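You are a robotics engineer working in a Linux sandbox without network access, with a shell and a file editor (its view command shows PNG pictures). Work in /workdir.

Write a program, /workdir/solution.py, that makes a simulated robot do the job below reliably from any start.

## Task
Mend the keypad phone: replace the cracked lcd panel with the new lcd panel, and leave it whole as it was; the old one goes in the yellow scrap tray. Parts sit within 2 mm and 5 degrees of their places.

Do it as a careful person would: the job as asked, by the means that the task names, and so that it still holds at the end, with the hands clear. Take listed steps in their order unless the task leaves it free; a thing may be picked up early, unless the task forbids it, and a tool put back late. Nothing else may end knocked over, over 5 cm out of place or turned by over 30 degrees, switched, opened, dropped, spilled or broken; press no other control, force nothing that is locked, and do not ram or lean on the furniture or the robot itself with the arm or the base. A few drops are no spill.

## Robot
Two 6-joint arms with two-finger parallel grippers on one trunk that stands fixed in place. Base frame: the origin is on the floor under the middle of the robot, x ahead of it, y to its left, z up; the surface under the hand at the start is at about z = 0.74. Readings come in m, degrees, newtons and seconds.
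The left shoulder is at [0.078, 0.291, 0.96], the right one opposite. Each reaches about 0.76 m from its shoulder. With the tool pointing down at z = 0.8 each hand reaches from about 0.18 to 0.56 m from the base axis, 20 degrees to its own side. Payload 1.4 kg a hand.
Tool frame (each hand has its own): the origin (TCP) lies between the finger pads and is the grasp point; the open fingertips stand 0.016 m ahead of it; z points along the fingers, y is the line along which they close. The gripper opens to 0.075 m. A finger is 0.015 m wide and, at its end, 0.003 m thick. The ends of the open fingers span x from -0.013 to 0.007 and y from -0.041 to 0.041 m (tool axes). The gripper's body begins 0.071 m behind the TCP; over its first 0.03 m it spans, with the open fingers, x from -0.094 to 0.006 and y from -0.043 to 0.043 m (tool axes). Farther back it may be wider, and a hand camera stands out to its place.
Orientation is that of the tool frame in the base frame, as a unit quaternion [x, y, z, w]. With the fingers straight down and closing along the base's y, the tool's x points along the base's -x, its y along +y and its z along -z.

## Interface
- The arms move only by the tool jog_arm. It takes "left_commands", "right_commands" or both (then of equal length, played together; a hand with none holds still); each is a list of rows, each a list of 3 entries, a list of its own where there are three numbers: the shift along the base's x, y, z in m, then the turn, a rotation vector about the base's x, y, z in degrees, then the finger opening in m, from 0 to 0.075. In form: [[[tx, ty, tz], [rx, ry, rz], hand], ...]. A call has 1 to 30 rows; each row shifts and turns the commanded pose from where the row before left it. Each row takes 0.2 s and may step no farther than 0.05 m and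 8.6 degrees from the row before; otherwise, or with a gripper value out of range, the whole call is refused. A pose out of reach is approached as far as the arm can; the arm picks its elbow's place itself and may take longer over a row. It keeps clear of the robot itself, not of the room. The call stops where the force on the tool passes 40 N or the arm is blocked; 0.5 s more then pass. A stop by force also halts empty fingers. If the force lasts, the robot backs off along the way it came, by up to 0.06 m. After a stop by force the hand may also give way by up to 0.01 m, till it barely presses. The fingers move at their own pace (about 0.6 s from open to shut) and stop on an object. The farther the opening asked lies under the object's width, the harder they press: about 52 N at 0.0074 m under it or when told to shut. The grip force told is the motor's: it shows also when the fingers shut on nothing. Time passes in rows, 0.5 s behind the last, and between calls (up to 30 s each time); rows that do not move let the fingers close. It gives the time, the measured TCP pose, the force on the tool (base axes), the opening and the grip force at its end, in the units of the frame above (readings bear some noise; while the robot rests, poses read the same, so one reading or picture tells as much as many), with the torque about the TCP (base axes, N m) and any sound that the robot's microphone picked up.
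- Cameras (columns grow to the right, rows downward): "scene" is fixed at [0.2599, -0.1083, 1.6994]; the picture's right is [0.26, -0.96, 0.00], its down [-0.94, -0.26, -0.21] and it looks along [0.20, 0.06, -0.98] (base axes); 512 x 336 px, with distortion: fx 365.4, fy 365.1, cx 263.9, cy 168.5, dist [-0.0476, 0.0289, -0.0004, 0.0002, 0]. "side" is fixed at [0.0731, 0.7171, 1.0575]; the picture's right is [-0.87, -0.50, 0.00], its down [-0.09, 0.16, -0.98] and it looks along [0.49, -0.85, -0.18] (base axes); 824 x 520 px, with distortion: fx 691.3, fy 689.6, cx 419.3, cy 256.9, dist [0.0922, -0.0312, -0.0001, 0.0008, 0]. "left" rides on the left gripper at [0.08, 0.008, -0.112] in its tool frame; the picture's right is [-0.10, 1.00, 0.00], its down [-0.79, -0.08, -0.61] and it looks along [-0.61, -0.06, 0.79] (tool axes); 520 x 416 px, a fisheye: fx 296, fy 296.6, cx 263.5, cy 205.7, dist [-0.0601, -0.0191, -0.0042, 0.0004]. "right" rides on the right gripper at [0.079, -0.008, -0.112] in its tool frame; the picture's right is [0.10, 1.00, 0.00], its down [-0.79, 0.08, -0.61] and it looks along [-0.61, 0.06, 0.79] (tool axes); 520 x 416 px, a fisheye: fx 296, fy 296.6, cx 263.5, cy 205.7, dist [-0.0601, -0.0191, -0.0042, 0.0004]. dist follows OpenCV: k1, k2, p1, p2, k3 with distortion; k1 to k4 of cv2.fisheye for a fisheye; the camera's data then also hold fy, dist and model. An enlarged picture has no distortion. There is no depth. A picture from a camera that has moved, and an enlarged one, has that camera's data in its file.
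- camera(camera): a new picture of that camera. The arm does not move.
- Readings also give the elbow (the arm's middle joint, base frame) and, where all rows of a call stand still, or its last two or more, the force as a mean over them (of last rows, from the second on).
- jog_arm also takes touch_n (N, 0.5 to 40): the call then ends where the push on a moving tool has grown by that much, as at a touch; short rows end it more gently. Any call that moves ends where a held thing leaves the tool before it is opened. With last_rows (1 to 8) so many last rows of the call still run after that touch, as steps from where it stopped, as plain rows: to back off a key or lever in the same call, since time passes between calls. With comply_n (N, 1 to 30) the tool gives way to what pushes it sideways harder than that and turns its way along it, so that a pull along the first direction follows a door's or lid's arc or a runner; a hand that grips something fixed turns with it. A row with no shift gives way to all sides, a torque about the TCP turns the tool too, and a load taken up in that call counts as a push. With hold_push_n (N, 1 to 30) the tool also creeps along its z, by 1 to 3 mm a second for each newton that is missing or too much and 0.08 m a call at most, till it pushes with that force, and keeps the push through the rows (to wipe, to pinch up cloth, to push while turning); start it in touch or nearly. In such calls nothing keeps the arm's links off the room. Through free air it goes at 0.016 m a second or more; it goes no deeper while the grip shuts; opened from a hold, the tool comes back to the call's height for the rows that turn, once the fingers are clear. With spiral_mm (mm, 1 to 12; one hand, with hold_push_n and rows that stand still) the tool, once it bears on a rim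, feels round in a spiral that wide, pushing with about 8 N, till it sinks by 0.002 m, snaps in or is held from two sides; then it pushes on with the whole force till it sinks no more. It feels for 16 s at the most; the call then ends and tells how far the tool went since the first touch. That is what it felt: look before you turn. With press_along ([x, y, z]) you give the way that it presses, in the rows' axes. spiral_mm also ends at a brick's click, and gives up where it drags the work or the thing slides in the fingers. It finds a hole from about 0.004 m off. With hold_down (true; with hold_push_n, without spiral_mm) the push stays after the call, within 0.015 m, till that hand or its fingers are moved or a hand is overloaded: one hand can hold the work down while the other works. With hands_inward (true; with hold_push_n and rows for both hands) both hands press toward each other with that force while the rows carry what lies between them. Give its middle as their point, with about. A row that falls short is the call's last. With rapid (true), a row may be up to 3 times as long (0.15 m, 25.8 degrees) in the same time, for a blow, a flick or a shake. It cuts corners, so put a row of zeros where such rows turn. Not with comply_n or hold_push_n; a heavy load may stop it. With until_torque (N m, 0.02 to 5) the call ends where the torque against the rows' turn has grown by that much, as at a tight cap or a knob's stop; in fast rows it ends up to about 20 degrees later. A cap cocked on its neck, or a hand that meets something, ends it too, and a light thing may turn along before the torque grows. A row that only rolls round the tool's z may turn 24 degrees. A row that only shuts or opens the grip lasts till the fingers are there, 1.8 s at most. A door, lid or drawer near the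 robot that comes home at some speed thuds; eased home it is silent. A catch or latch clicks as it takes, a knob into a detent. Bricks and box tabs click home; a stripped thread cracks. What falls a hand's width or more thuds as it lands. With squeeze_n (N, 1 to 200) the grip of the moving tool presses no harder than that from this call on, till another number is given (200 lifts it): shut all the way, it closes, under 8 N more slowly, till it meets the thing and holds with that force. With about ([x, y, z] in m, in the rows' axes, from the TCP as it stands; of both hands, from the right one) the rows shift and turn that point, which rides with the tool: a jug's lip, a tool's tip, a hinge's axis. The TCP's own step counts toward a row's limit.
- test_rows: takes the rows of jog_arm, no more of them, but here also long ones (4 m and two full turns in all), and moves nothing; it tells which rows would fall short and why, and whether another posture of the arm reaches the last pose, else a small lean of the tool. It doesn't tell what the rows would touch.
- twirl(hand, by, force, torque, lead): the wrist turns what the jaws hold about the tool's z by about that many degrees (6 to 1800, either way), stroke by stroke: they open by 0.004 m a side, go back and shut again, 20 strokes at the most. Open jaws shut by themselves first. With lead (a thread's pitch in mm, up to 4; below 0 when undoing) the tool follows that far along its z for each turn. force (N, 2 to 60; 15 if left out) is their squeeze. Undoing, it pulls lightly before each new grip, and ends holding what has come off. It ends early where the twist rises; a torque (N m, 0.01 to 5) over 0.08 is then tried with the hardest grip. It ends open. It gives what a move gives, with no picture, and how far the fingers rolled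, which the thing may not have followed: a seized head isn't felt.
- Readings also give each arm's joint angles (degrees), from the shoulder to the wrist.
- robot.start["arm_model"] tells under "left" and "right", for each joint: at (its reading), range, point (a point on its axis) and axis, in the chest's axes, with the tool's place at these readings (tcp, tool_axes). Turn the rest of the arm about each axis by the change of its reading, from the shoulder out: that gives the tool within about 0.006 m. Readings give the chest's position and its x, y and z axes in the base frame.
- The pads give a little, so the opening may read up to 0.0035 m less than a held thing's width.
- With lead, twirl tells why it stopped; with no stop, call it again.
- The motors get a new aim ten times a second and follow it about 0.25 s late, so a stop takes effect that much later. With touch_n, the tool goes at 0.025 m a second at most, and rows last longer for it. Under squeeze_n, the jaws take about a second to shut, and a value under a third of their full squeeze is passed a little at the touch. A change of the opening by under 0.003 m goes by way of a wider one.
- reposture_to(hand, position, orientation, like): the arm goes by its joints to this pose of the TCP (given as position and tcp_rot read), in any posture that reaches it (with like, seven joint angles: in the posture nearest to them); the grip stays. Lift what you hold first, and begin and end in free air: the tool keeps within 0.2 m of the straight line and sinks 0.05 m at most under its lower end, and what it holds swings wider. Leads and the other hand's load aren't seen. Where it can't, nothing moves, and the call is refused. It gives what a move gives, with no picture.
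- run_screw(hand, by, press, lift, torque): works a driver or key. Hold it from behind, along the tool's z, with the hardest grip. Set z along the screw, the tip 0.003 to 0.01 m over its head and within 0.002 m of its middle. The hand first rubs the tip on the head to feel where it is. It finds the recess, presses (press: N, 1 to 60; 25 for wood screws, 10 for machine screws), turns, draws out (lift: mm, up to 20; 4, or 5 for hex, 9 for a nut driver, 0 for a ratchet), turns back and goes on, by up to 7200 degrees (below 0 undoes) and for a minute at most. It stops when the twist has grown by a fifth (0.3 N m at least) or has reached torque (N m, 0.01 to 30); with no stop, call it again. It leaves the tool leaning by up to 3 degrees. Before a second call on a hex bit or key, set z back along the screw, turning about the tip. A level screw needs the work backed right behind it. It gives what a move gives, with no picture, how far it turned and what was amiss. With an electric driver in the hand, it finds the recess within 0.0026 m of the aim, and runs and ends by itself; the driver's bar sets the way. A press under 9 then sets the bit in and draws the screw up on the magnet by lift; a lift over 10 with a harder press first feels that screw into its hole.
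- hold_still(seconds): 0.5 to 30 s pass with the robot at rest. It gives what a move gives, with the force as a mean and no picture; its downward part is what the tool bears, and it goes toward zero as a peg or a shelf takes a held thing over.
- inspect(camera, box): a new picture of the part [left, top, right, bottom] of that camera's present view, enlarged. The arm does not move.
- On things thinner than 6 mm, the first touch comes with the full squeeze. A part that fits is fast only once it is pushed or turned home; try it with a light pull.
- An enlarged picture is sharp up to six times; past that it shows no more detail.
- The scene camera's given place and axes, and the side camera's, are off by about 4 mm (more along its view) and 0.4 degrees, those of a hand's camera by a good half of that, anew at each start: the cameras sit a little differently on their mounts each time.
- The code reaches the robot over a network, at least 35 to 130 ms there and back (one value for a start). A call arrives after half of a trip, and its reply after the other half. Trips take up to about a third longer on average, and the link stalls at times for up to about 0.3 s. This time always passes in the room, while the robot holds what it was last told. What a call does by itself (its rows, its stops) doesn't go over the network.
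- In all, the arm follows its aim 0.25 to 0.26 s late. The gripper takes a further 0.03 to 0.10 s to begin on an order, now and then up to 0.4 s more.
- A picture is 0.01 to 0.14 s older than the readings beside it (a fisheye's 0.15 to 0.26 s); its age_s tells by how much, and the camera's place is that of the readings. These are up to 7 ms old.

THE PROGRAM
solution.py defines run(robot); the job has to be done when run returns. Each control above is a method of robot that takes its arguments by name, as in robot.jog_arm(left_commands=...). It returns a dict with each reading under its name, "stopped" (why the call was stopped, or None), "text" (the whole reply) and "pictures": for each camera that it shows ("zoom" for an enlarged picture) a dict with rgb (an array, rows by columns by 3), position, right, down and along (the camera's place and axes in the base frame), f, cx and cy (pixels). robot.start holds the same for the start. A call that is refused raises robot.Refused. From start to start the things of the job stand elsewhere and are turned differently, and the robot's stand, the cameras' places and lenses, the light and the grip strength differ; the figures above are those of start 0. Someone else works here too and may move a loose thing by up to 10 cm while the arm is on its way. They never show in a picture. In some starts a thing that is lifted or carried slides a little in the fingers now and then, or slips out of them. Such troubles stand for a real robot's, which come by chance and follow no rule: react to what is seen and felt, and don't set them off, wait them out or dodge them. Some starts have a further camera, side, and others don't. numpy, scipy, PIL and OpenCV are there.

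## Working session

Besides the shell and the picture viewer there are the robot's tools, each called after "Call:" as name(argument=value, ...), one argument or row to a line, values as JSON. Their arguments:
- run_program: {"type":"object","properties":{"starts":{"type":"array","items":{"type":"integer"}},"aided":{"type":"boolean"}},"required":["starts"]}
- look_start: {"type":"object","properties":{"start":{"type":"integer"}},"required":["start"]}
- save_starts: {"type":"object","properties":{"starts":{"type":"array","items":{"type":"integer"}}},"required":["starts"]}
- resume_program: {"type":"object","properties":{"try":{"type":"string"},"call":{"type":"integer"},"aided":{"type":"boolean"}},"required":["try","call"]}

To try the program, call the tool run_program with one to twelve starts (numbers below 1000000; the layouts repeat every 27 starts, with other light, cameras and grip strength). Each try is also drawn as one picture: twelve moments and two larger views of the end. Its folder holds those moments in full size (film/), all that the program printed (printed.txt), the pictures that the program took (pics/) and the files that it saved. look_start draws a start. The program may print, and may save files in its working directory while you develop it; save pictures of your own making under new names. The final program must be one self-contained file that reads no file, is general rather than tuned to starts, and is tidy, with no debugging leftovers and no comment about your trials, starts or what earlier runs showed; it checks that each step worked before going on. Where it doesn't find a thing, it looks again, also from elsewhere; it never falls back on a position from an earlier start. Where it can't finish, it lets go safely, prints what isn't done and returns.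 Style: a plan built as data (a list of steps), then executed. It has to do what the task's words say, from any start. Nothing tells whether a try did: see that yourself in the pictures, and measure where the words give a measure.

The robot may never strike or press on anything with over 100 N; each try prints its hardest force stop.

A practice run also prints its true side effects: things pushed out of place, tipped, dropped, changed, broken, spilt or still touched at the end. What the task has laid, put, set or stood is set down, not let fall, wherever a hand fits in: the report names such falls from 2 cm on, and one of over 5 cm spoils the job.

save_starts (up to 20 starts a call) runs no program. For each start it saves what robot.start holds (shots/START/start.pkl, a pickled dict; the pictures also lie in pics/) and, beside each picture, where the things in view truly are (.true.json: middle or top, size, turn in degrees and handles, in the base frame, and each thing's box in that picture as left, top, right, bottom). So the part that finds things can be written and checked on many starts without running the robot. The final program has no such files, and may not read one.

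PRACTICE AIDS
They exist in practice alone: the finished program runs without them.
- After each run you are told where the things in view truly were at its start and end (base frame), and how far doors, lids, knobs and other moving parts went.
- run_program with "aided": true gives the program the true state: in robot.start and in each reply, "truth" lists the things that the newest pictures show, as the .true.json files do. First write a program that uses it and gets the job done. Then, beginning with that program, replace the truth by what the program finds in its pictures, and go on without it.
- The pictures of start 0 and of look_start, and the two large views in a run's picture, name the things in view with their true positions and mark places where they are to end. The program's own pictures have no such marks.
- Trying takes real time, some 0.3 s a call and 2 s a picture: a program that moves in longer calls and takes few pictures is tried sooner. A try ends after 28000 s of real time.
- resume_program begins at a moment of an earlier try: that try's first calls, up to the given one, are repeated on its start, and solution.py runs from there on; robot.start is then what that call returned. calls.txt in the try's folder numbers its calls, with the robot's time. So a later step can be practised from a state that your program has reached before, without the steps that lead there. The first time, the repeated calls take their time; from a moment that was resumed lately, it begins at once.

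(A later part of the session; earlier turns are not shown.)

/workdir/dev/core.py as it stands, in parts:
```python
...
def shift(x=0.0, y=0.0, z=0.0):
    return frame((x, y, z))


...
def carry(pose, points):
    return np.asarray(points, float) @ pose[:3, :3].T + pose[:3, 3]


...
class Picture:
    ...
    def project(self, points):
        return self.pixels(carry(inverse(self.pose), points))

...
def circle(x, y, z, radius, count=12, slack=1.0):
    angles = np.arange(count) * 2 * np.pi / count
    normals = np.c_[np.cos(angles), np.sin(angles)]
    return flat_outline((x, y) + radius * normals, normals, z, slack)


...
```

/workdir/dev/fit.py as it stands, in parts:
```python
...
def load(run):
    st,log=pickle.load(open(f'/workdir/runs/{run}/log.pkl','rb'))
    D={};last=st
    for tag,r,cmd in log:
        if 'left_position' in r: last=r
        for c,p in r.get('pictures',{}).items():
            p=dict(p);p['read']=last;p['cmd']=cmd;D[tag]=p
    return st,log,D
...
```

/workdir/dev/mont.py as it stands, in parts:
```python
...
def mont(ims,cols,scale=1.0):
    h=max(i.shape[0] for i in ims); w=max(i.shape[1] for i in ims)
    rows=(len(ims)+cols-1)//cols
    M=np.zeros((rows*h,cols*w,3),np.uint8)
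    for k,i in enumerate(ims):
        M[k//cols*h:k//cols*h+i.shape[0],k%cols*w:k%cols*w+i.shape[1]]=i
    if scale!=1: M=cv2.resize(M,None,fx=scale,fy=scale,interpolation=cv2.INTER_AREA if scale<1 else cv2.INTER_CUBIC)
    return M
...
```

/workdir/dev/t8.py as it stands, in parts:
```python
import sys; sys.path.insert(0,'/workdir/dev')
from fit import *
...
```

```bash
cd /workdir && cat src/c_shapes.py src/d_arm.py
```

```text
# ---------------------------------------------------------------- shapes (mm)
# The holder's frame stands on the bench under the middle of the phone: x across it, y toward the keypad end.

HOLDER = (rectangle((-33.55, 33.55), (-87.55, 87.55), 8, 5.8, 5, slack=0.5)
          + rectangle((-13, 13), (-70, -58), 25.9, pitch=2.5, sides="swe")
          + rectangle((-13, 13), (58, 70), 25.9, pitch=2.5, sides="nwe"))
for screw_x, screw_y in itertools.product((-25, 25), (-78, 78)):
    HOLDER += circle(screw_x, screw_y, 9.8, 4)
HOLDER_BLOCKS = [((-24.7, -57.5, 24), (24.7, 57.5, 32)), ((-14, -70, 9), (14, 70, 25.5)), ((-7, -88, 12), (7, -70, 28))]
COVER_RIM = rectangle((-24, 24), (-57, 57), 39.56, 7.3)

# A finger's outline as its hand's camera sees it: (tool x, distance outside the opening, tool z), from the tool's end.
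FINGER_LINES = (((4.0, 0.18, 0), (-3.0, 0.18, 0), 4), ((-7.7, 0.18, -3.25), (-16.7, 0.15, -13.5), 8),
                ((6.35, 3.15, -3.15), (6.25, 7.2, -26), 10), ((6.4, 8.7, -30.9), (6.5, 12.9, -41.1), 8),
                ((6.1, 1.2, -0.2), (6.1, 2.0, -0.2), 3))
TCP_TO_TIP = shift(z=16)


def finger_outline(opening):
    points, along = [], []
    for side, (start, end, count) in itertools.product((-1, 1), FINGER_LINES):
        start, end = (np.array([x, side * (opening / 2 + out), z]) for x, out, z in (start, end))
        points += list(np.linspace(start, end, count))
        along += [(end - start) / np.linalg.norm(end - start)] * count
    return Outline(points, along, np.zeros((len(points), 3)), 1.0)


def hand_blocks(tip, opening):
    """Boxes round the fingers and the gripper's body."""
    blocks = [(tip, (-110, -60, -130), (9, 60, -72))]
    for side, (back, thick, low, high) in itertools.product(
            (-1, 1), ((-12, 5, -7, 1), (-21, 7, -17, -7), (-33, 10, -30, -17), (-55, 16, -45, -30), (-95, 26, -75, -45))):
        ys = sorted((side * (opening / 2 - 0.7), side * (opening / 2 + thick)))
        blocks.append((tip, (back, ys[0], low), (7.5, ys[1], high)))
    return blocks


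# ---------------------------------------------------------------- the arms

class Trouble(Exception):
    """A step did not work."""


JOINTS = [0, 1, 3, 4, 5, 6]
LAG = np.array([0.45, 1.5, 1.0, 0.8, 1.0, 0.6])
BREAKAWAY = np.array([0.9, 2.7, 1.6, 1.4, 1.4, 1.1])
PULSE_GAIN = np.array([0.5, 1.0, 0.8, 0.6, 0.5, 0.5])
PULSE_SCATTER = np.array([0.04, 0.25, 0.12, 0.1, 0.06, 0.06])


class Arm:
    """One arm. Poses are those of the point between the fingertips, corrected by what the camera has shown."""

    def __init__(self, robot, side):
        self.robot, self.side = robot, side
        start = robot.start
        model = start["arm_model"][side]
        chest = frame(np.array(start["chest position"]) * 1000, np.array(start["chest axes"]).T)
        self.home = np.array(model["at"])[JOINTS]
        self.limits = np.array(model["range"])[JOINTS]
        self.pivots = carry(chest, np.array(model["point"])[JOINTS] * 1000)
        axes = np.array(model["axis"])[JOINTS] @ chest[:3, :3].T
        self.axes = axes / np.linalg.norm(axes, axis=1)[:, None]
        self.home_tip = chest @ frame(np.array(model["tcp"]) * 1000, squared(np.array(model["tool_axes"]).T)) @ TCP_TO_TIP
        self.lens = Picture(start["pictures"][side])
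        self.mount = inverse(self.home_tip) @ self.lens.pose
        self.offsets = np.zeros(6)
        self.breakaway = {1: BREAKAWAY.copy(), -1: BREAKAWAY.copy()}
        self.sag = np.zeros(6)
        self.read(start)
        self.aim = self.joints.copy()
        self.opening = self.width

    def forward(self, joints):
        """The tip's pose and its change with each joint."""
        pose, pivots, axes = np.eye(4), [], []
        for pivot, axis, angle in zip(self.pivots, self.axes, joints - self.home):
            pivots.append(carry(pose, pivot))
            axes.append(pose[:3, :3] @ axis)
            rotation = turn(axis * angle)
            pose = pose @ frame(pivot - rotation @ pivot, rotation)
        pose = pose @ self.home_tip
        return pose, np.vstack([np.radians(np.cross(axes, pose[:3, 3] - np.array(pivots))).T, np.array(axes).T])

    def solve(self, goal, joints=None, margin=0.5):
        """Joint readings that bring the tip to goal, and by how many mm they miss it."""
        joints = (self.joints if joints is None else joints).copy()
        weights = np.array([1, 1, 1, 5, 5, 5])
        for _ in range(40):
            pose, slopes = self.forward(joints + self.offsets)
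            error = gap(goal, pose) * weights
            slopes = slopes * weights[:, None]
            step = np.linalg.solve(slopes.T @ slopes + 0.02 * np.eye(6), slopes.T @ error)
            step *= min(1, 20 / (np.abs(step).max() + 1e-9))
            before, joints = joints, np.clip(joints + step, self.limits[:, 0] + margin, self.limits[:, 1] - margin)
            if np.abs(joints - before).max() < 1e-3:
                break
        return joints, np.linalg.norm(error)

    def read(self, reply):
        side = self.side
        coarse = np.array(reply[side + "_joint angles"])[JOINTS]
        tip = frame(np.array(reply[side + "_position"]) * 1000,
                    Rotation.from_quat(reply[side + "_tcp_rot"]).as_matrix()) @ TCP_TO_TIP
        pose, slopes = self.forward(coarse)
        weights = np.array([10, 10, 10, 17, 17, 17])
        system = np.vstack([slopes * weights[:, None], 35 * np.eye(6)])
        self.joints = coarse + np.linalg.lstsq(system, np.r_[gap(tip, pose) * weights, np.zeros(6)], rcond=None)[0]
        self.width = reply[side + "_gripper_width"] * 1000
        self.force = np.array(reply[side + "_contact_force"])
        self.reply = reply

    @property
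    def tip(self):
        return self.forward(self.joints + self.offsets)[0]

    def is_really_at(self, tip):
        for _ in range(3):
            pose, slopes = self.forward(self.joints + self.offsets)
            self.offsets = self.offsets + np.linalg.solve(slopes.T @ slopes + 1e-3 * np.eye(6), slopes.T @ gap(tip, pose))

    def look(self, points=None, margin=12):
        """A picture from the hand's camera, enlarged round the points."""
        self.lens.pose = self.tip @ self.mount
        if points is None:
            return Picture(self.robot.camera(camera=self.side)["pictures"][self.side], self.lens.pose)
        reply = self.robot.inspect(camera=self.side, box=self.lens.box_round(points, margin))
        return Picture(reply["pictures"]["zoom"], self.lens.pose)

    def blocks(self):
        return hand_blocks(self.tip, self.width)

    def play(self, aims, **options):
        """Sends joint aims as rows, one each."""
        to_tcp = inverse(TCP_TO_TIP)
        poses = [self.forward(aim)[0] @ to_tcp for aim in (self.aim, *aims)]
        steps = [gap(after, before) for before, after in zip(poses, poses[1:])]
        rows = [[(step[:3] / 1000).tolist(), step[3:].tolist(), float(np.clip(self.opening, 0, 75)) / 1000] for step in steps]
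        for first in range(0, len(rows), 30):
            self.read(self.robot.jog_arm(**{self.side + "_commands": rows[first:first + 30]}, **options))
            self.aim = aims[min(first + 30, len(rows)) - 1]
            if self.reply["stopped"]:
                break
        return self.reply["stopped"]

    def grip(self, opening, rows=1, **options):
        self.opening = opening
        return self.play([self.aim] * rows, **options)

    def go(self, *goals, pace=25.0, **options):
        """Straight lines through the goals; the joints' friction is allowed for on the way."""
        pose, joints, aims = self.tip, self.joints, []
        lag = np.clip(self.aim + self.sag - self.joints, -LAG, LAG)
        for goal in goals:
            way = gap(goal, pose)
            count = int(max(np.linalg.norm(way[:3]) / pace, np.linalg.norm(way[3:]) / 5)) + 1
            for part in np.arange(1, count + 1) / count:
                before, (joints, _) = joints, self.solve(moved(pose, way * part), joints)
                lag = np.clip(lag + 3 * (joints - before), -LAG, LAG)
                aims.append(joints + lag - self.sag)
            pose = goal
        aims += [aims[-1], joints - self.sag]
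        return self.play(aims, rapid=True, **options)

    def pulse(self, steps):
        """Moves stuck joints by small steps with a short push past their breakaway."""
        before, signs = self.joints, np.sign(steps).astype(int)
        known = np.where(signs > 0, self.breakaway[1], self.breakaway[-1])
        rest = before - self.sag
        self.play([rest + signs * known + steps / PULSE_GAIN, rest + steps], rapid=True)
        done = self.joints - before
        for joint, sign in enumerate(signs):
            if sign:
                short = sign * (steps[joint] - done[joint]) / PULSE_GAIN[joint]
                stuck = sign * done[joint] < 0.3 * abs(steps[joint])
                change = np.clip(0.5 * short, -0.4, 0.3) + 0.04 * BREAKAWAY[joint] * stuck
                self.breakaway[sign][joint] = np.clip(known[joint] + change, 0.4 * BREAKAWAY[joint], 2 * BREAKAWAY[joint])
        return done

    def settle(self, goal, within, point=(0, 0, 0), tries=12):
        """Pulses the joints till the tip is at goal. within bounds the error of a point that rides with the tip."""
        within, rider = np.array(within, float), shift(*point)
        for _ in range(tries):
            pose, slopes = self.forward(self.joints + self.offsets)
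            lever = pose[:3, :3] @ np.array(point, float)
            slopes[:3] += np.radians(np.cross(slopes[3:].T, lever)).T
            error, slopes = gap(goal @ rider, pose @ rider) / within, slopes / within[:, None]
            if np.abs(error).max() < 1:
                return True
            effect = (slopes ** 2).sum(0)
            plans = []
            for chosen in itertools.product((False, True), repeat=6):
                chosen = np.array(chosen)
                if chosen.any():
                    used = slopes[:, chosen]
                    steps = np.zeros(6)
                    steps[chosen] = np.linalg.solve(used.T @ used + np.diag(0.01 * effect[chosen]), used.T @ error)
                    scatter = (effect * (PULSE_SCATTER ** 2 * chosen + (0.2 * steps) ** 2)).sum()
                    plans.append((((error - slopes @ steps) ** 2).sum() + 0.3 * scatter, tuple(steps)))
            steps = np.array(min(plans)[1])
            done = self.pulse(steps * min(1, 0.8 / np.abs(steps).max()))
            trace("   pulse", error * within, steps, done)
        return False

    def find_fingers(self):
        """Corrects the camera's place on the hand from the outline of the fingers."""
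        outline = finger_outline(self.width)
        tip = self.tip
        picture = self.look(carry(tip, outline.points), 18)
        fit = best_track(picture, outline, scattered(tip, (2, 2, 2, 0, 0, 0), 12), 0.9,
                         reaches=(24, 16, 10, 6, 3, 2, 2), doubt=(10, 10, 10, 0.1, 0.1, 0.1))
        trace("fingers", self.side, fit.share, gap(inverse(tip) @ fit.pose, np.eye(4)), fit.spread)
        if fit.share > 0.7:
            self.mount = inverse(fit.pose) @ picture.pose
        return fit.share > 0.7
```

```bash
cd /workdir && cat dev/devtools.py dev/ehead.py dev/e2.py; cat dev/fit.py; cat mont.py; cat dump.py
```

```text
import pickle as _pk, os as _os
np.set_printoptions(precision=2,suppress=True,linewidth=200,floatmode='fixed')
_TF=[]
def trace(*a):
    if not _TF: _TF.append(open('trace.txt','w'))
    print(*[round(float(x),2) if isinstance(x,(float,np.floating)) else x for x in a],flush=True,file=_TF[0])
class Recorder:
    def __init__(s,robot): s.r=robot; s.start=robot.start; s.Refused=robot.Refused; s.log=[]; s.n=0
    def __getattr__(s,name):
        def f(**kw):
            r=getattr(s.r,name)(**kw); s.n+=1
            s.log.append((name,kw,{k:v for k,v in r.items() if k!='pictures'}))
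            if r.get('stopped') or r.get('sound') or 'sound' in r['text']: trace('  [call %d]'%s.n,r.get('stopped'),[l for l in r['text'].split('\n') if 'sound' in l])
            return r
        return f
SNAPS={}
def snap(tag,picture,**more):
    SNAPS[tag]=dict(vars(picture),**more)
    cv2.imwrite(tag+'.png',picture.rgb[...,::-1])
def save_all(rec,**state):
    _pk.dump(dict(start=rec.start,log=rec.log,snaps=SNAPS,**state),open('log.pkl','wb'))
def arm_state(a): return {k:v for k,v in vars(a).items() if k not in('robot','lens')}
def restore(a,st):
    for k in ('mount','offsets','breakaway','sag','aim','opening'): setattr(a,k,st[k])

def resume_state(run,name='L'):
    return _pk.load(open('/workdir/runs/%s/log.pkl'%run,'rb'))[name]
def show(a,tag=''): trace(tag,'n',a.robot.n,'tip',a.tip[:3,3],'aim-q',a.aim-a.joints,'F',a.force,'w',a.width,a.reply[a.side+'_grip_force'])
def run(robot):
    rec=Recorder(robot); st={}
    try: main(rec,st)
    finally: save_all(rec,**{k:arm_state(v) for k,v in st.items()})
F=shift(530,92,740)
TOPB=[((-24.5,-57.5,24),(24.5,57.5,39.4))]
def sync(L,tag,first=False,cover=False,blocks=(),pts=None):
    p=L.look(carry(F,corners((-36,-90,0),(36,90,30))) if pts is None else pts)
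    fit=best_track(p,HOLDER+COVER_RIM if cover else HOLDER,scattered(F,(4,4,4,2,2,2),30 if first else 3),0.8,own=HOLDER_BLOCKS+TOPB*cover,blocks=L.blocks()+list(blocks),reaches=(24,16,10,6,3,2,2) if first else (12,8,5,3,2,2))
    t=L.tip
    if fit.share>0.5: L.is_really_at(F@inverse(fit.pose)@t)
    p.pose=L.tip@L.mount; snap(tag,p,tip=L.tip,width=L.width)
    trace(tag,fit.share,fit.count,'corr',gap(L.tip,t))
def zoom(L,tag,lo,hi,M=None):
    p=L.look(carry(F if M is None else M,corners(lo,hi)),4); snap(tag,p,tip=L.tip,width=L.width)
def fixed(robot,cam,tag,lo,hi,M=None):
    P=Picture(START['pictures'][cam]); p=Picture(robot.inspect(camera=cam,box=P.box_round(carry(F if M is None else M,corners(lo,hi)),5))['pictures']['zoom']); snap(tag,p)
START=_pk.load(open('/workdir/shots/0/start.pkl','rb'))
FINE=(0.4,0.4,0.7,0.6,0.8,0.4)
MID=(0.8,1.5,1.0,1.0,1.2,0.7)
def main(robot,st):
    L=st['L']=Arm(robot,'left'); R=st['R']=Arm(robot,'right')
    L.go(pointing((250,200,850),180,0)); L.find_fingers()
    L.opening=64
    L.go(pointing((530,160,880),270,12),pointing((530,92,850),270,12)); sync(L,'a',True,True)
    G=F@pointing((0,0,30),270,12)
    L.go(shift(z=20)@G); L.settle(shift(z=20)@G,MID); sync(L,'b',cover=True)
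    L.go(shift(z=2)@G,pace=8); L.settle(G,MID); sync(L,'c',cover=True); L.settle(G,FINE); show(L,'at')
    L.grip(0,6,squeeze_n=25); show(L,'gripped'); sync(L,'d',cover=True)
    fixed(robot,'side','s1',(-30,-60,20),(30,60,60))
    t=L.tip; q=L.aim
    for k in range(1,9):
        q,_=L.solve(shift(z=8*k)@t); L.play([q,q]); show(L,'lift')
        if L.tip[2,3]>t[2,3]+25: break
    sync(L,'e'); fixed(robot,'side','s2',(-30,-60,20),(30,60,70))
import numpy as np,cv2,pickle
from lab import *
from scipy.optimize import least_squares
from scipy.ndimage import map_coordinates,gaussian_filter1d
MM=1e-3
def load(run):
    st,log=pickle.load(open(f'/workdir/runs/{run}/log.pkl','rb'))
    D={};last=st
    for tag,r,cmd in log:
        if 'left_position' in r: last=r
        for c,p in r.get('pictures',{}).items():
            p=dict(p);p['read']=last;p['cmd']=cmd;D[tag]=p
    return st,log,D
def d6(v): return T(rv(v[3:]),v[:3])
def ap(M,P): return P@M[:3,:3].T+M[:3,3]
def rrect(x0,x1,y0,y1,z,r=0,n=(8,20),nc=3,sides='nsew'):
    "points (mm) and outward normals of a rounded rectangle"
    P=[];N=[]
    def lin(a,b,k): return a+(b-a)*(np.arange(k)+.5)/k
    m=max(r,0.7)
    if 's' in sides:
        for x in lin(x0+m,x1-m,n[0]): P.append([x,y0,z]);N.append([0,-1,0])
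    if 'n' in sides:
        for x in lin(x0+m,x1-m,n[0]): P.append([x,y1,z]);N.append([0,1,0])
    if 'w' in sides:
        for y in lin(y0+m,y1-m,n[1]): P.append([x0,y,z]);N.append([-1,0,0])
    if 'e' in sides:
        for y in lin(y0+m,y1-m,n[1]): P.append([x1,y,z]);N.append([1,0,0])
    if nc:
        for cx,cy,a0,nm in ((x1-r,y1-r,0,'ne'),(x0+r,y1-r,90,'nw'),(x0+r,y0+r,180,'sw'),(x1-r,y0+r,270,'se')):
            if nm[0] in sides and nm[1] in sides:
                for a in np.radians(lin(a0,a0+90,nc)):
                    P.append([cx+r*np.cos(a),cy+r*np.sin(a),z]);N.append([np.cos(a),np.sin(a),0])
    return np.array(P,float),np.array(N,float)
def circ(x,y,z,r,n=12):
    a=np.arange(n)*2*np.pi/n; N=np.c_[np.cos(a),np.sin(a),0*a]
    return np.array([x,y,z])+r*N,N
def cat(*cs): return np.vstack([c[0] for c in cs]),np.vstack([c[1] for c in cs])
def pix(p,M,P): return proj_cam(p,ap(M,P*MM))
def normals(p,M,P,N):
    u=pix(p,M,P); t=pix(p,M,P+0.01*np.cross([0,0,1],N))-u; o=pix(p,M,P+0.01*N)-u
    n=np.c_[t[:,1],-t[:,0]]; n/=np.linalg.norm(n,axis=1)[:,None]+1e-12
    return u,n*np.sign((n*o).sum(1))[:,None]
def search(p,u,n,rng,w=1.5):
    img=p['rgb'].astype(np.float32); s=np.arange(-rng-2,rng+2.01,0.25); t=np.c_[-n[:,1],n[:,0]]
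    prof=0
    for k in(-w,0,w):
        xy=(u[:,None]+n[:,None]*s[None,:,None]+k*t[:,None]).astype(np.float32)
        prof=prof+cv2.remap(img,xy[...,0],xy[...,1],cv2.INTER_LINEAR,borderMode=cv2.BORDER_REPLICATE)/3
    g=np.linalg.norm(gaussian_filter1d(prof,2.5,axis=1,order=1),axis=2)*4
    g[:,:8]=0;g[:,-8:]=0
    i=np.clip((g*np.exp(-.5*(s/rng)**2)).argmax(1),1,len(s)-2);k=np.arange(len(u))
    for _ in range(3): i=np.clip(i+np.sign(g[k,i+1]-g[k,i-1]).astype(int)*(np.maximum(g[k,i+1],g[k,i-1])>g[k,i]),1,len(s)-2)
    a,b,c=g[k,i-1],g[k,i],g[k,i+1]
    off=s[i]+0.25*np.clip(0.5*(a-c)/np.minimum(a-2*b+c,-1e-6),-1,1)
    H,W=img.shape[:2]
    ok=(b>5)&(u>3).all(1)&(u<[W-4,H-4]).all(1)
    return u+n*off[:,None],ok
def draw(p,M,P,col=(0,255,0),sc=2,im=None):
    if im is None: im=cv2.resize(p['rgb'][...,::-1],None,fx=sc,fy=sc,interpolation=cv2.INTER_CUBIC)
    for u in pix(p,M,P):
        if np.abs(u).max()<5000: cv2.circle(im,tuple(np.round(((u+.5)*sc-.5)*16).astype(int)),20,col,-1,cv2.LINE_AA,4)
    return im
def ortho(p,M,z,xr,yr,res=0.1,gain=1):
    "view of the plane z (mm) of the model; columns along +y, rows along +x"
    X,Y=np.meshgrid(np.arange(xr[0],xr[1],res),np.arange(yr[0],yr[1],res),indexing='ij')
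    u=pix(p,M,np.c_[X.ravel(),Y.ravel(),np.full(X.size,z)]).reshape(*X.shape,2).astype(np.float32)
    im=cv2.remap(p['rgb'][...,::-1],u[...,0],u[...,1],cv2.INTER_CUBIC)
    if gain!=1: im=(255*(im/255.)**(1/gain)).astype(np.uint8)
    im=np.ascontiguousarray(im)
    for y in range(int(np.ceil(yr[0])),int(yr[1])):
        c=int(round((y-yr[0])/res)); cv2.line(im,(c,0),(c,12 if y%5==0 else 5),(0,255,255),1)
        if y%5==0: cv2.putText(im,str(y),(c-8,24),0,.38,(0,255,255),1)
    for x in range(int(np.ceil(xr[0])),int(xr[1])):
        c=int(round((x-xr[0])/res)); cv2.line(im,(0,c),(12 if x%5==0 else 5,c),(0,255,255),1)
        if x%5==0: cv2.putText(im,str(x),(14,c+4),0,.38,(0,255,255),1)
    return im
def hidden(M,P,boxes):
    "points whose sight line passes through one of the boxes (mm)"
    c=inv(M)[:3,3]/MM; d=c-P; h=np.zeros(len(P),bool)
    for lo,hi in boxes:
        with np.errstate(divide='ignore',invalid='ignore'):
            t0=(np.array(lo)-P)/d; t1=(np.array(hi)-P)/d
        a=np.minimum(t0,t1).max(1); b=np.maximum(t0,t1).min(1)
        h|=(a<b)&(b>0.002)&(a>0.002)
    return h
def away(M,P,N,tol=0.03):
    d=inv(M)[:3,3]/MM-P; d/=np.linalg.norm(d,axis=1)[:,None]
    return (d*N).sum(1)<tol
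def bundle(D,Ms,model,s0,free,rngs=(6,4,3,2,2),vis=None,fixpose=False,verbose=True):
    names=list(Ms); s=dict(s0)
    for rng in rngs:
        obs={}
        for k in names:
            P,N=model(s); u,n=normals(D[k],Ms[k],P,N); e,ok=search(D[k],u,n,rng)
            ok&=vis(k,Ms[k],P,N,s); obs[k]=(e[ok],n[ok],ok)
        def res(x):
            t=dict(s); t.update(zip(free,x)); P,N=model(t); r=[]
            for i,k in enumerate(names):
                e,n,ok=obs[k]; M=Ms[k] if fixpose else Ms[k]@d6(x[len(free)+6*i:len(free)+6*i+6]*1e-3)
                r.append(((pix(D[k],M,P[ok])-e)*n).sum(1))
            r.append(0.05*(x[:len(free)]-[s0[f] for f in free])); r.append(x[len(free):]*0.003)
            return np.concatenate(r)
        o=least_squares(res,np.r_[[s[f] for f in free],np.zeros(0 if fixpose else 6*len(names))],loss='cauchy',f_scale=max(0.3,rng/6),max_nfev=15)
        s.update(zip(free,o.x))
        if not fixpose:
            for i,k in enumerate(names): Ms[k]=Ms[k]@d6(o.x[len(free)+6*i:len(free)+6*i+6]*1e-3)
    if verbose: print({f:round(float(s[f]),2) for f in free},'med',np.median(np.abs(o.fun)))
    return s,obs
FIX=cat(rrect(-33.55,33.55,-87.55,87.55,8,5.8,(14,24)),*[circ(x,y,9.8,4) for x in(-25,25) for y in(-78,78)],
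      rrect(-13,13,-70,-58,25.9,0,(8,5),0,'swe'),rrect(-13,13,58,70,25.9,0,(8,5),0,'nwe'))
COVER=rrect(-24,24,-57,57,39.56,7.3)
def track(p,M,P,N,rngs=(12,8,5,3,2,2),keep=None):
    for rng in rngs:
        u,n=normals(p,M,P,N); e,ok=search(p,u,n,rng)
        if keep: ok&=keep(M)
        def res(x): return np.r_[((pix(p,M@d6(x*1e-3),P[ok])-e[ok])*n[ok]).sum(1),x*0.003]
        o=least_squares(res,np.zeros(6),loss='cauchy',f_scale=max(0.3,rng/6),max_nfev=12); M=M@d6(o.x*1e-3)
    return M,(np.abs(o.fun[:-6])<0.6).sum()/len(P)
def track_fix(p,M,top=39.5,extra=None,rngs=(12,8,5,3,2,2)):
    P,N=FIX if extra is None else cat(FIX,extra)
    def keep(M):
        v=away(M,P,N,0.1)|(P[:,2]==9.8)|((P[:,2]<10)&away(M,P,N,0.5))
        return v&~hidden(M,P,[([-24.5,-57.5,24],[24.5,57.5,top]),([-14,-70,9],[14,70,25.5]),([-7,-88,12],[7,-70,28])])
    return track(p,M,P,N,rngs,keep)
def find_fix(p,F,extra=None,top=39.5,n=25,seed=0):
    g=np.random.default_rng(seed); best=(None,-1); c=camT(p)
    for i in range(n):
        E=d6(np.r_[g.normal(0,0.004,3),g.normal(0,0.03,3)])
        M,q=track_fix(p,inv(c)@F@E,top,extra,(24,16,10,6,3,2))
        if q>best[1]: best=(M,q)
        if q>0.75: break
    return best
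import sys,pickle,numpy as np,cv2
def mont(ims,cols,scale=1.0):
    h=max(i.shape[0] for i in ims); w=max(i.shape[1] for i in ims)
    rows=(len(ims)+cols-1)//cols
    M=np.zeros((rows*h,cols*w,3),np.uint8)
    for k,i in enumerate(ims):
        M[k//cols*h:k//cols*h+i.shape[0],k%cols*w:k%cols*w+i.shape[1]]=i
    if scale!=1: M=cv2.resize(M,None,fx=scale,fy=scale,interpolation=cv2.INTER_AREA if scale<1 else cv2.INTER_CUBIC)
    return M
if __name__=='__main__':
    out=sys.argv[1]; cols=int(sys.argv[2]); sc=float(sys.argv[3])
    ims=[]
    for f in sys.argv[4:]:
        i=cv2.imread(f); cv2.putText(i,f[-28:],(3,14),0,0.45,(0,255,255),1); ims.append(i)
    cv2.imwrite(out,mont(ims,cols,sc))
import json,pickle,glob,sys
for s in range(27):
    d=pickle.load(open(f'shots/{s}/start.pkl','rb'))
    th={}
    for f in glob.glob(f'shots/{s}/pics/*.true.json'):
        for t in json.load(open(f))['things']:
            th[t['name']]=t
    print('==',s,list(d['pictures']),d['left_position'],d['right_position'],d['chest position'], d['pictures']['scene']['position'], d['pictures']['scene']['rgb'].shape, d['pictures']['scene']['f'],d['pictures']['left']['f'],d['pictures']['left']['rgb'].shape)
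    for n,t in th.items():
        print('    ',n,t.get('centre',t.get('top')),t['size'],t['yaw'],t.get('foot_top_z'))
```

View /workdir/start0/pics/000_scene.png

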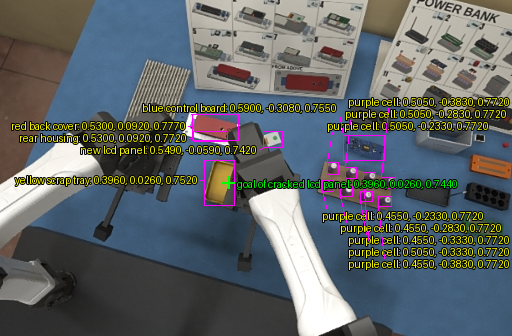

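View /workdir/start0/pics/000_side.png

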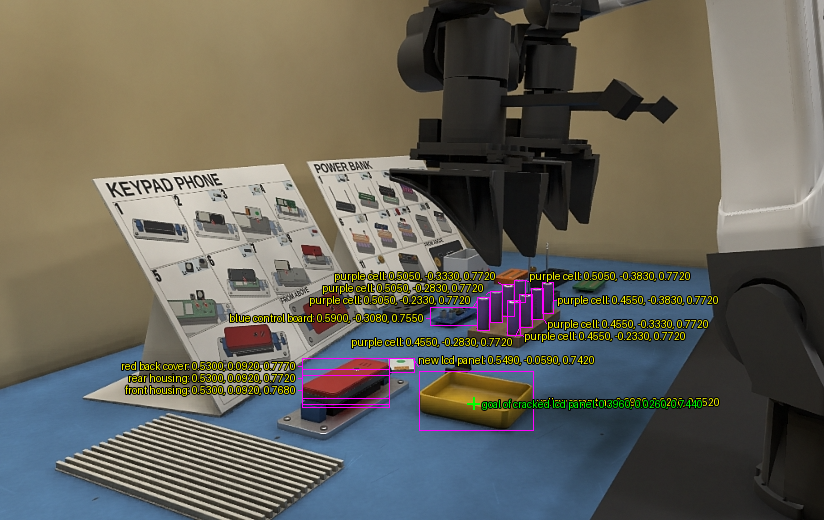

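```bash
cd /workdir && ls runs runs/011_start0 v | head -120; cat runs/011_start0/trace.txt; python3 dump.py | head -60
```

```text
runs:
003_start0
004_start0
005_start0
006_start0
007_start0
008_start0
009_start0
010_start0
011_start0

runs/011_start0:
a.png
b.png
c.png
calls.txt
d.png
e.png
film
film.png
log.pkl
pics
printed.txt
s1.png
s2.png
solution.py
trace.txt

v:
M0.pkl
M1.pkl
m.jpg
m1.jpg
m2.jpg
o.jpg
o.png
fingers left 0.97 [-2.54  3.18  2.40 -0.08 -0.04  0.06] [0.06 0.04 0.13 0.06 0.08 0.08]
a 0.95 241 corr [-1.26  1.16 -5.36  3.19  1.10 -0.16]
   pulse [ 4.36 -1.50  1.57 -0.45 -0.68 -0.13] [ 0.00  0.00 -0.26 -0.75 -0.10 -0.07] [ 0.10 -0.00 -0.24 -0.82 -0.11 -0.20]
b 0.95 229 corr [-1.12  1.58  0.32  0.01  0.01  0.24]
   pulse [ 3.06 -1.59 -0.63 -0.36 -0.66 -0.10] [ 0.20  0.00  0.00 -0.81  0.37  0.13] [ 0.26 -0.01  0.00 -0.79  0.49  0.10]
c 0.9 188 corr [ 0.39  0.86  0.40 -0.01 -0.01  0.08]
   pulse [-0.14 -0.89 -0.75 -0.62  0.22 -0.05] [ 0.00  0.00  0.25 -0.36 -0.30  0.00] [-0.05  0.01  0.26 -0.15 -0.40  0.02]
   pulse [ 0.86 -0.36 -0.09 -0.27 -0.00 -0.09] [ 0.00  0.00  0.00 -0.22 -0.03 -0.06] [-0.05 -0.01  0.01 -0.39  0.01 -0.12]
   pulse [-0.86 -0.37 -0.33 -0.17  0.41 -0.03] [0.07 0.00 0.00 0.16 0.00 0.06] [ 0.03 -0.00  0.01  0.43 -0.03 -0.08]
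   pulse [ 1.13 -0.57 -0.13 -0.26 -0.00  0.08] [ 0.00  0.00  0.00 -0.27 -0.08  0.11] [-0.05  0.00 -0.02 -0.03 -0.06  0.21]
   pulse [ 0.61 -0.74 -0.27 -0.19 -0.01 -0.18] [ 0.06  0.00  0.00 -0.21  0.00 -0.08] [ 0.07  0.01 -0.01 -0.21  0.07 -0.09]
at n 15 tip [530.00  92.16 770.20] aim-q [-0.01 -0.01  0.01  0.00 -0.07  0.01] F [ 0.40 -0.50  0.60] w 64.0 0.0
gripped n 16 tip [530.29  92.15 770.09] aim-q [ 0.00 -0.02 -0.00  0.09 -0.07  0.00] F [-0.70 -0.50 -0.40] w 47.7 25.6
d 0.93 138 corr [-0.26 -0.53  0.30  0.04 -0.01 -0.07]
lift n 19 tip [529.83  91.63 770.94] aim-q [-0.01 -0.65 -0.52  1.15 -0.00  0.00] F [-0.50 -0.20 -1.30] w 47.7 25.9
lift n 20 tip [529.22  92.05 771.27] aim-q [ 0.02 -1.30 -1.09  2.20  0.00  0.01] F [-0.90 -0.40 -3.50] w 47.7 25.8
lift n 21 tip [528.64  92.06 771.89] aim-q [-0.03 -1.89 -1.67  3.23 -0.11  0.00] F [-1.70 -0.60 -7.10] w 47.7 25.5
lift n 22 tip [523.19  93.83 780.11] aim-q [-0.00 -2.21 -0.80  0.88 -0.13  0.00] F [ 0.30 -0.40 -2.30] w 47.7 25.4
lift n 23 tip [521.58  94.30 785.55] aim-q [ 0.00 -2.29 -1.24  1.01 -0.12  0.01] F [ 0.60  0.30 -2.00] w 47.7 25.5
lift n 24 tip [522.60  94.22 794.27] aim-q [ 0.02 -2.25 -1.14  0.98 -0.14  0.02] F [-0.60 -0.10 -2.90] w 47.7 25.7
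lift n 25 tip [522.34  94.33 802.19] aim-q [ 0.03 -2.09 -1.45  1.10 -0.11  0.02] F [-0.80 -0.30 -3.30] w 47.7 26.0
e 0.52 83 corr [ 0.73 -0.69 -2.49 -0.10  0.05 -0.05]
== 0 ['scene', 'right', 'left', 'side'] [0.2995, 0.1498, 0.9612] [0.3216, -0.0846, 0.9616] [0.0, 0.0, 0.96] [ 0.2599 -0.1083  1.6994] (336, 512, 3) 365.4 296.0 (416, 520, 3)
     new lcd panel [0.549, -0.059, 0.742] [0.046, 0.035, 0.003] -57.0 [0.74, 0.743]
     front housing [0.53, 0.092, 0.768] [0.114, 0.048, 0.008] -90.0 [0.764, 0.772]
     rear housing [0.53, 0.092, 0.772] [0.114, 0.048, 0.011] -90.0 [0.767, 0.778]
     red back cover [0.53, 0.092, 0.777] [0.114, 0.048, 0.006] -90.0 [0.774, 0.78]
     scrap tray [0.396, 0.026, 0.744] [0.104, 0.084] 2.0 None
     yellow scrap tray [0.396, 0.026, 0.752] [0.11, 0.09, 0.024] 2.0 [0.74, 0.764]
     purple cell [0.505, -0.383, 0.772] [0.018, 0.018, 0.065] 51.0 [0.74, 0.805]
     blue control board [0.59, -0.308, 0.755] [0.106, 0.043, 0.014] -92.0 [0.748, 0.762]
== 1 ['scene', 'right', 'left', 'side'] [0.3134, 0.1126, 0.9838] [0.2905, -0.1629, 0.9956] [-0.0001, -0.0002, 0.96] [ 0.2218 -0.0272  1.6626] (336, 512, 3) 387.0 296.0 (416, 520, 3)
     new lcd panel [0.468, -0.131, 0.75] [0.046, 0.035, 0.003] -103.0 [0.748, 0.751]
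     front housing [0.53, 0.042, 0.768] [0.114, 0.048, 0.008] -90.0 [0.764, 0.772]
     rear housing [0.53, 0.042, 0.772] [0.114, 0.048, 0.011] -90.0 [0.767, 0.778]
     red back cover [0.53, 0.042, 0.777] [0.114, 0.048, 0.006] -90.0 [0.774, 0.78]
     scrap tray [0.592, -0.108, 0.744] [0.104, 0.084] 59.0 None
     purple cell [0.505, -0.433, 0.772] [0.018, 0.018, 0.065] 51.0 [0.74, 0.805]
     yellow scrap tray [0.592, -0.108, 0.752] [0.11, 0.09, 0.024] 59.0 [0.74, 0.764]
     blue control board [0.59, -0.358, 0.755] [0.106, 0.043, 0.014] -92.0 [0.748, 0.762]
== 2 ['scene', 'right', 'left', 'side'] [0.3423, 0.194, 0.9616] [0.2604, -0.0711, 0.9845] [-0.0, -0.0, 0.96] [ 0.2424 -0.1577  1.6579] (336, 512, 3) 364.4 296.0 (416, 520, 3)
     new lcd panel [0.456, -0.069, 0.742] [0.046, 0.035, 0.003] -82.0 [0.74, 0.745]
     front housing [0.53, 0.142, 0.768] [0.114, 0.048, 0.008] -90.0 [0.764, 0.772]
     rear housing [0.53, 0.142, 0.772] [0.114, 0.048, 0.011] -90.0 [0.767, 0.778]
     red back cover [0.53, 0.142, 0.777] [0.114, 0.048, 0.006] -90.0 [0.774, 0.78]
     scrap tray [0.584, -0.059, 0.744] [0.104, 0.084] -77.0 None
     purple cell [0.505, -0.333, 0.772] [0.018, 0.018, 0.065] 51.0 [0.74, 0.805]
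     yellow scrap tray [0.584, -0.059, 0.752] [0.11, 0.09, 0.024] -77.0 [0.74, 0.764]
     blue control board [0.59, -0.258, 0.755] [0.106, 0.043, 0.014] -92.0 [0.748, 0.762]
== 3 ['scene', 'right', 'left', 'side'] [0.2993, 0.1485, 0.9607] [0.2679, -0.0695, 0.9872] [-0.0002, 0.0001, 0.9602] [0.3548 0.2927 1.6289] (336, 512, 3) 429.6 296.0 (416, 520, 3)
     new lcd panel [0.536, -0.062, 0.742] [0.046, 0.035, 0.003] -72.0 [0.74, 0.743]
     front housing [0.53, 0.092, 0.768] [0.114, 0.048, 0.008] -90.0 [0.764, 0.772]
     rear housing [0.53, 0.092, 0.772] [0.114, 0.048, 0.011] -90.0 [0.767, 0.778]
     red back cover [0.53, 0.092, 0.777] [0.114, 0.048, 0.006] -90.0 [0.774, 0.78]
     scrap tray [0.661, -0.038, 0.744] [0.104, 0.084] -92.0 None
     purple cell [0.455, -0.383, 0.772] [0.018, 0.018, 0.065] -121.0 [0.74, 0.805]
== 4 ['scene', 'right', 'left', 'side'] [0.2907, 0.1642, 0.9823] [0.3044, -0.1316, 0.961] [-0.0, 0.0, 0.96] [0.3516 0.0968 1.6756] (336, 512, 3) 390.1 296.0 (416, 520, 3)
     new lcd panel [0.48, -0.13, 0.742] [0.046, 0.035, 0.003] -124.0 [0.74, 0.743]
     front housing [0.53, 0.092, 0.768] [0.114, 0.048, 0.008] -90.0 [0.764, 0.772]
     rear housing [0.53, 0.092, 0.772] [0.114, 0.048, 0.011] -90.0 [0.767, 0.778]
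     red back cover [0.53, 0.092, 0.777] [0.114, 0.048, 0.006] -90.0 [0.774, 0.78]
     scrap tray [0.606, -0.06, 0.744] [0.104, 0.084] -74.0 None
     purple cell [0.505, -0.383, 0.772] [0.018, 0.018, 0.065] 51.0 [0.74, 0.805]
     yellow scrap tray [0.606, -0.06, 0.752] [0.11, 0.09, 0.024] -74.0 [0.74, 0.764]
     blue control board [0.59, -0.308, 0.755] [0.106, 0.043, 0.014] -92.0 [0.748, 0.762]
== 5 ['scene', 'right', 'left', 'side'] [0.2373, 0.4905, 1.0105] [0.3159, -0.1051, 0.9613] [-0.0, -0.0001, 0.9601] [0.2488 0.3937 1.7341] (336, 512, 3) 429.6 296.0 (416, 520, 3)
     new lcd panel [0.448, -0.032, 0.747] [0.046, 0.035, 0.003] -66.0 [0.74, 0.755]
     front housing [0.53, 0.142, 0.768] [0.114, 0.048, 0.008] -90.0 [0.764, 0.772]
     rear housing [0.53, 0.142, 0.772] [0.114, 0.048, 0.011] -90.0 [0.767, 0.778]
     red back cover [0.53, 0.142, 0.777] [0.114, 0.048, 0.006] -90.0 [0.774, 0.78]
     scrap tray [0.592, -0.082, 0.744] [0.104, 0.084] -121.0 None
     purple cell [0.505, -0.333, 0.772] [0.018, 0.018, 0.065] 51.0 [0.74, 0.805]
     yellow scrap tray [0.592, -0.082, 0.752] [0.11, 0.09, 0.024] -121.0 [0.74, 0.764]
     blue control board [0.59, -0.258, 0.755] [0.106, 0.043, 0.014] -92.0 [0.748, 0.762]
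== 6 ['scene', 'right', 'left', 'side'] [0.3412, 0.1964, 0.9614] [0.3114, -0.1118, 0.9613] [0.0, 0.0001, 0.96] [0.2698 0.0245 1.6433] (336, 512, 3) 411.8 296.0 (416, 520, 3)
     new lcd panel [0.605, -0.087, 0.742] [0.046, 0.035, 0.003] -107.0 [0.74, 0.743]
     front housing [0.53, 0.142, 0.768] [0.114, 0.048, 0.008] -90.0 [0.764, 0.772]
     rear housing [0.53, 0.142, 0.772] [0.114, 0.048, 0.011] -90.0 [0.767, 0.778]
     red back cover [0.53, 0.142, 0.777] [0.114, 0.048, 0.006] -90.0 [0.774, 0.78]
     scrap tray [0.641, 0.025, 0.744] [0.104, 0.084] -21.0 None
     purple cell [0.505, -0.333, 0.772] [0.018, 0.018, 0.065] 51.0 [0.74, 0.805]
     blue control board [0.59, -0.258, 0.755] [0.106, 0.043, 0.014] -92.0 [0.748, 0.762]Traceback (most recent call last):
  File "/workdir/dump.py", line 10, in <module>
    print('    ',n,t.get('centre',t.get('top')),t['size'],t['yaw'],t.get('foot_top_z'))
    ~~~~~^^^^^^^^^^^^^^^^^^^^^^^^^^^^^^^^^^^^^^^^^^^^^^^^^^^^^^^^^^^^^^^^^^^^^^^^^^^^^^
BrokenPipeError: [Errno 32] Broken pipe
```

```bash
cd /workdir && python3 mont.py v/m.jpg 2 1.0 runs/011_start0/d.png runs/011_start0/e.png runs/011_start0/s1.png runs/011_start0/s2.png; python3 -c "
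import pickle
d=pickle.load(open('runs/011_start0/log.pkl','rb'))
print(d['log'][-3][2]['text'])
"
```

```text
time: 27.9
left_position: [0.5236, 0.0956, 0.8227]
left_tcp_rot: [-0.701, 0.702, -0.082, -0.093]
left_contact_force: [-0.8, -0.3, -3.3]
left_moment: [0.01, -0.04, -0.02]
left_gripper_width: 0.0477
left_grip_force: 26.0
left_joint angles: [14.5, 54.4, 0.0, 64.7, 58.1, 76.0, 104.8]
left_elbow: [0.2873, 0.2419, 1.1131]
right_position: [0.3215, -0.0845, 0.9616]
right_tcp_rot: [-0.008, 1.0, 0.0, 0.002]
right_contact_force: [-0.3, 0.5, -0.2]
right_moment: [0.02, 0.01, 0.02]
right_gripper_width: 0.0745
right_grip_force: 0.1
right_joint angles: [35.4, 22.6, 0.0, 81.5, 75.7, 90.1, 34.4]
right_elbow: [0.1608, -0.2332, 1.2053]
left joints allow a turn about the tool's z of: [70.0, -10.0]
chest position: [0.0, 0.0, 0.96]
chest axes: [[1.0, 0.0, 0.0], [0.0, 1.0, 0.0], [0.0, 0.0, 1.0]]
```

View /workdir/v/m.jpg

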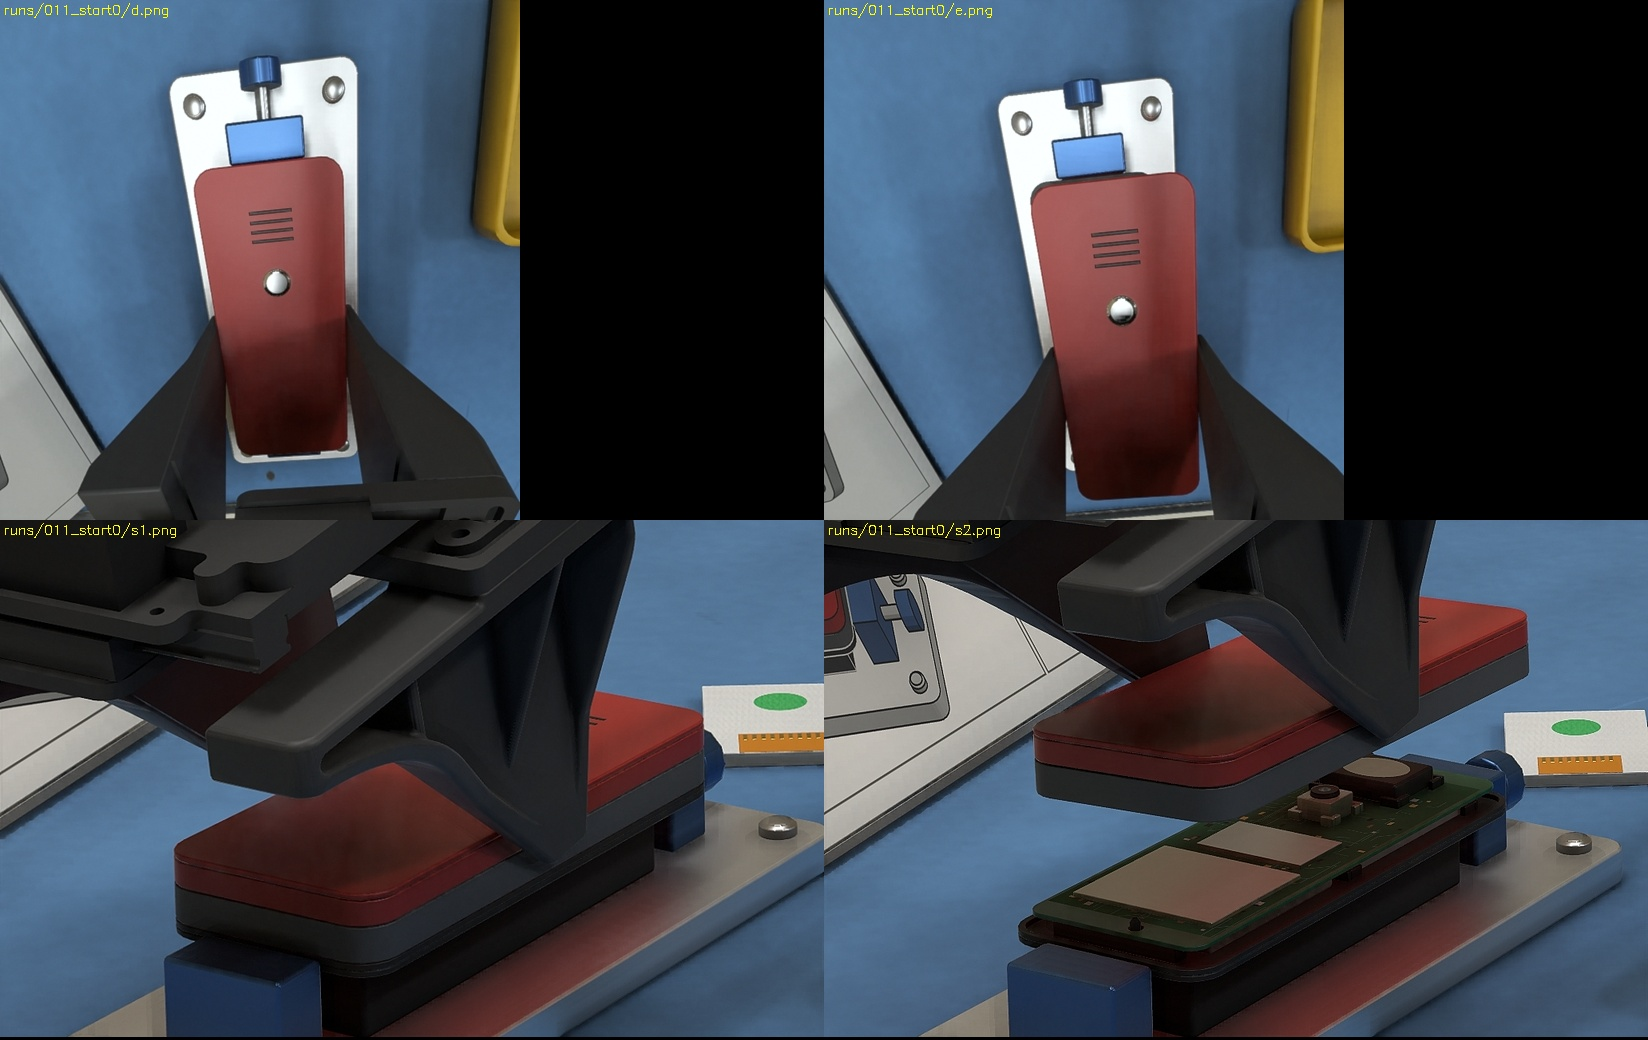

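```bash
cd /workdir && cat > dev/off.py <<'EOF'
import sys,pickle,json,glob
sys.path.insert(0,'/workdir/dev'); sys.path.insert(0,'/workdir')
from core import *
from mont import mont
def start(s): return pickle.load(open(f'/workdir/shots/{s}/start.pkl','rb'))
def things(s):
    th={}
    for f in glob.glob(f'/workdir/shots/{s}/pics/*.true.json'):
        for t in json.load(open(f))['things']: th[t['name']]=t
    return th
def log(run):
    g=sorted(glob.glob(f'/workdir/runs/{run}*/log.pkl')); return pickle.load(open(g[0],'rb'))
def pic(d):
    p=Picture.__new__(Picture); p.__dict__.update(d); return p
def snaps(run): return {k:pic(v) for k,v in log(run)['snaps'].items()}
def ortho(p,M,z,xr,yr,res=0.1,gain=1,tick=5,label=''):
    "view of the plane z of the frame M; columns along +y, rows along +x"
    X,Y=np.meshgrid(np.arange(xr[0],xr[1],res),np.arange(yr[0],yr[1],res),indexing='ij')
    u=p.project(carry(M,np.c_[X.ravel(),Y.ravel(),np.full(X.size,z)])).reshape(*X.shape,2).astype(np.float32)
    im=cv2.remap(p.rgb[...,::-1],u[...,0],u[...,1],cv2.INTER_CUBIC)
    if gain!=1: im=(255*(im/255.)**(1/gain)).astype(np.uint8)
    im=np.ascontiguousarray(im); st=max(1,tick//5)
    for y in range(int(np.ceil(yr[0])),int(yr[1])):
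        if y%st: continue
        c=int(round((y-yr[0])/res)); cv2.line(im,(c,0),(c,12 if y%tick==0 else 5),(0,255,255),1)
        if y%tick==0: cv2.putText(im,str(y),(c-8,24),0,.38,(0,255,255),1)
    for x in range(int(np.ceil(xr[0])),int(xr[1])):
        if x%st: continue
        c=int(round((x-xr[0])/res)); cv2.line(im,(0,c),(12 if x%tick==0 else 5,c),(0,255,255),1)
        if x%tick==0: cv2.putText(im,str(x),(14,c+4),0,.38,(0,255,255),1)
    if label: cv2.putText(im,label,(40,im.shape[0]-8),0,.5,(255,0,255),1)
    return im
def draw(p,P,col=(0,255,0),sc=2,im=None,gain=1):
    if im is None:
        im=cv2.resize(p.rgb[...,::-1],None,fx=sc,fy=sc,interpolation=cv2.INTER_CUBIC)
        if gain!=1: im=(255*(im/255.)**(1/gain)).astype(np.uint8)
    for u in p.project(P):
        if np.abs(u).max()<5000: cv2.circle(im,tuple(np.round(((u+.5)*sc-.5)*16).astype(int)),18,col,-1,cv2.LINE_AA,4)
    return im
def out(ims,cols,sc=1,name='m'): cv2.imwrite(f'/workdir/v/{name}.jpg',mont(ims,cols,sc),[1,92])
F0=shift(530,92,740)
EOF
cd dev && python3 -c "
from off import *
ims=[]
for s in range(0,12):
    y0=things(s)['red back cover']['centre'][1]*1000
    p=Picture(start(s)['pictures']['scene'])
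    ims.append(ortho(p,shift(530,y0,740),3,(-230,200),(-330,300),1.25,tick=50,label=str(s)))
out(ims,3)
"
```

```text
(no output)
```

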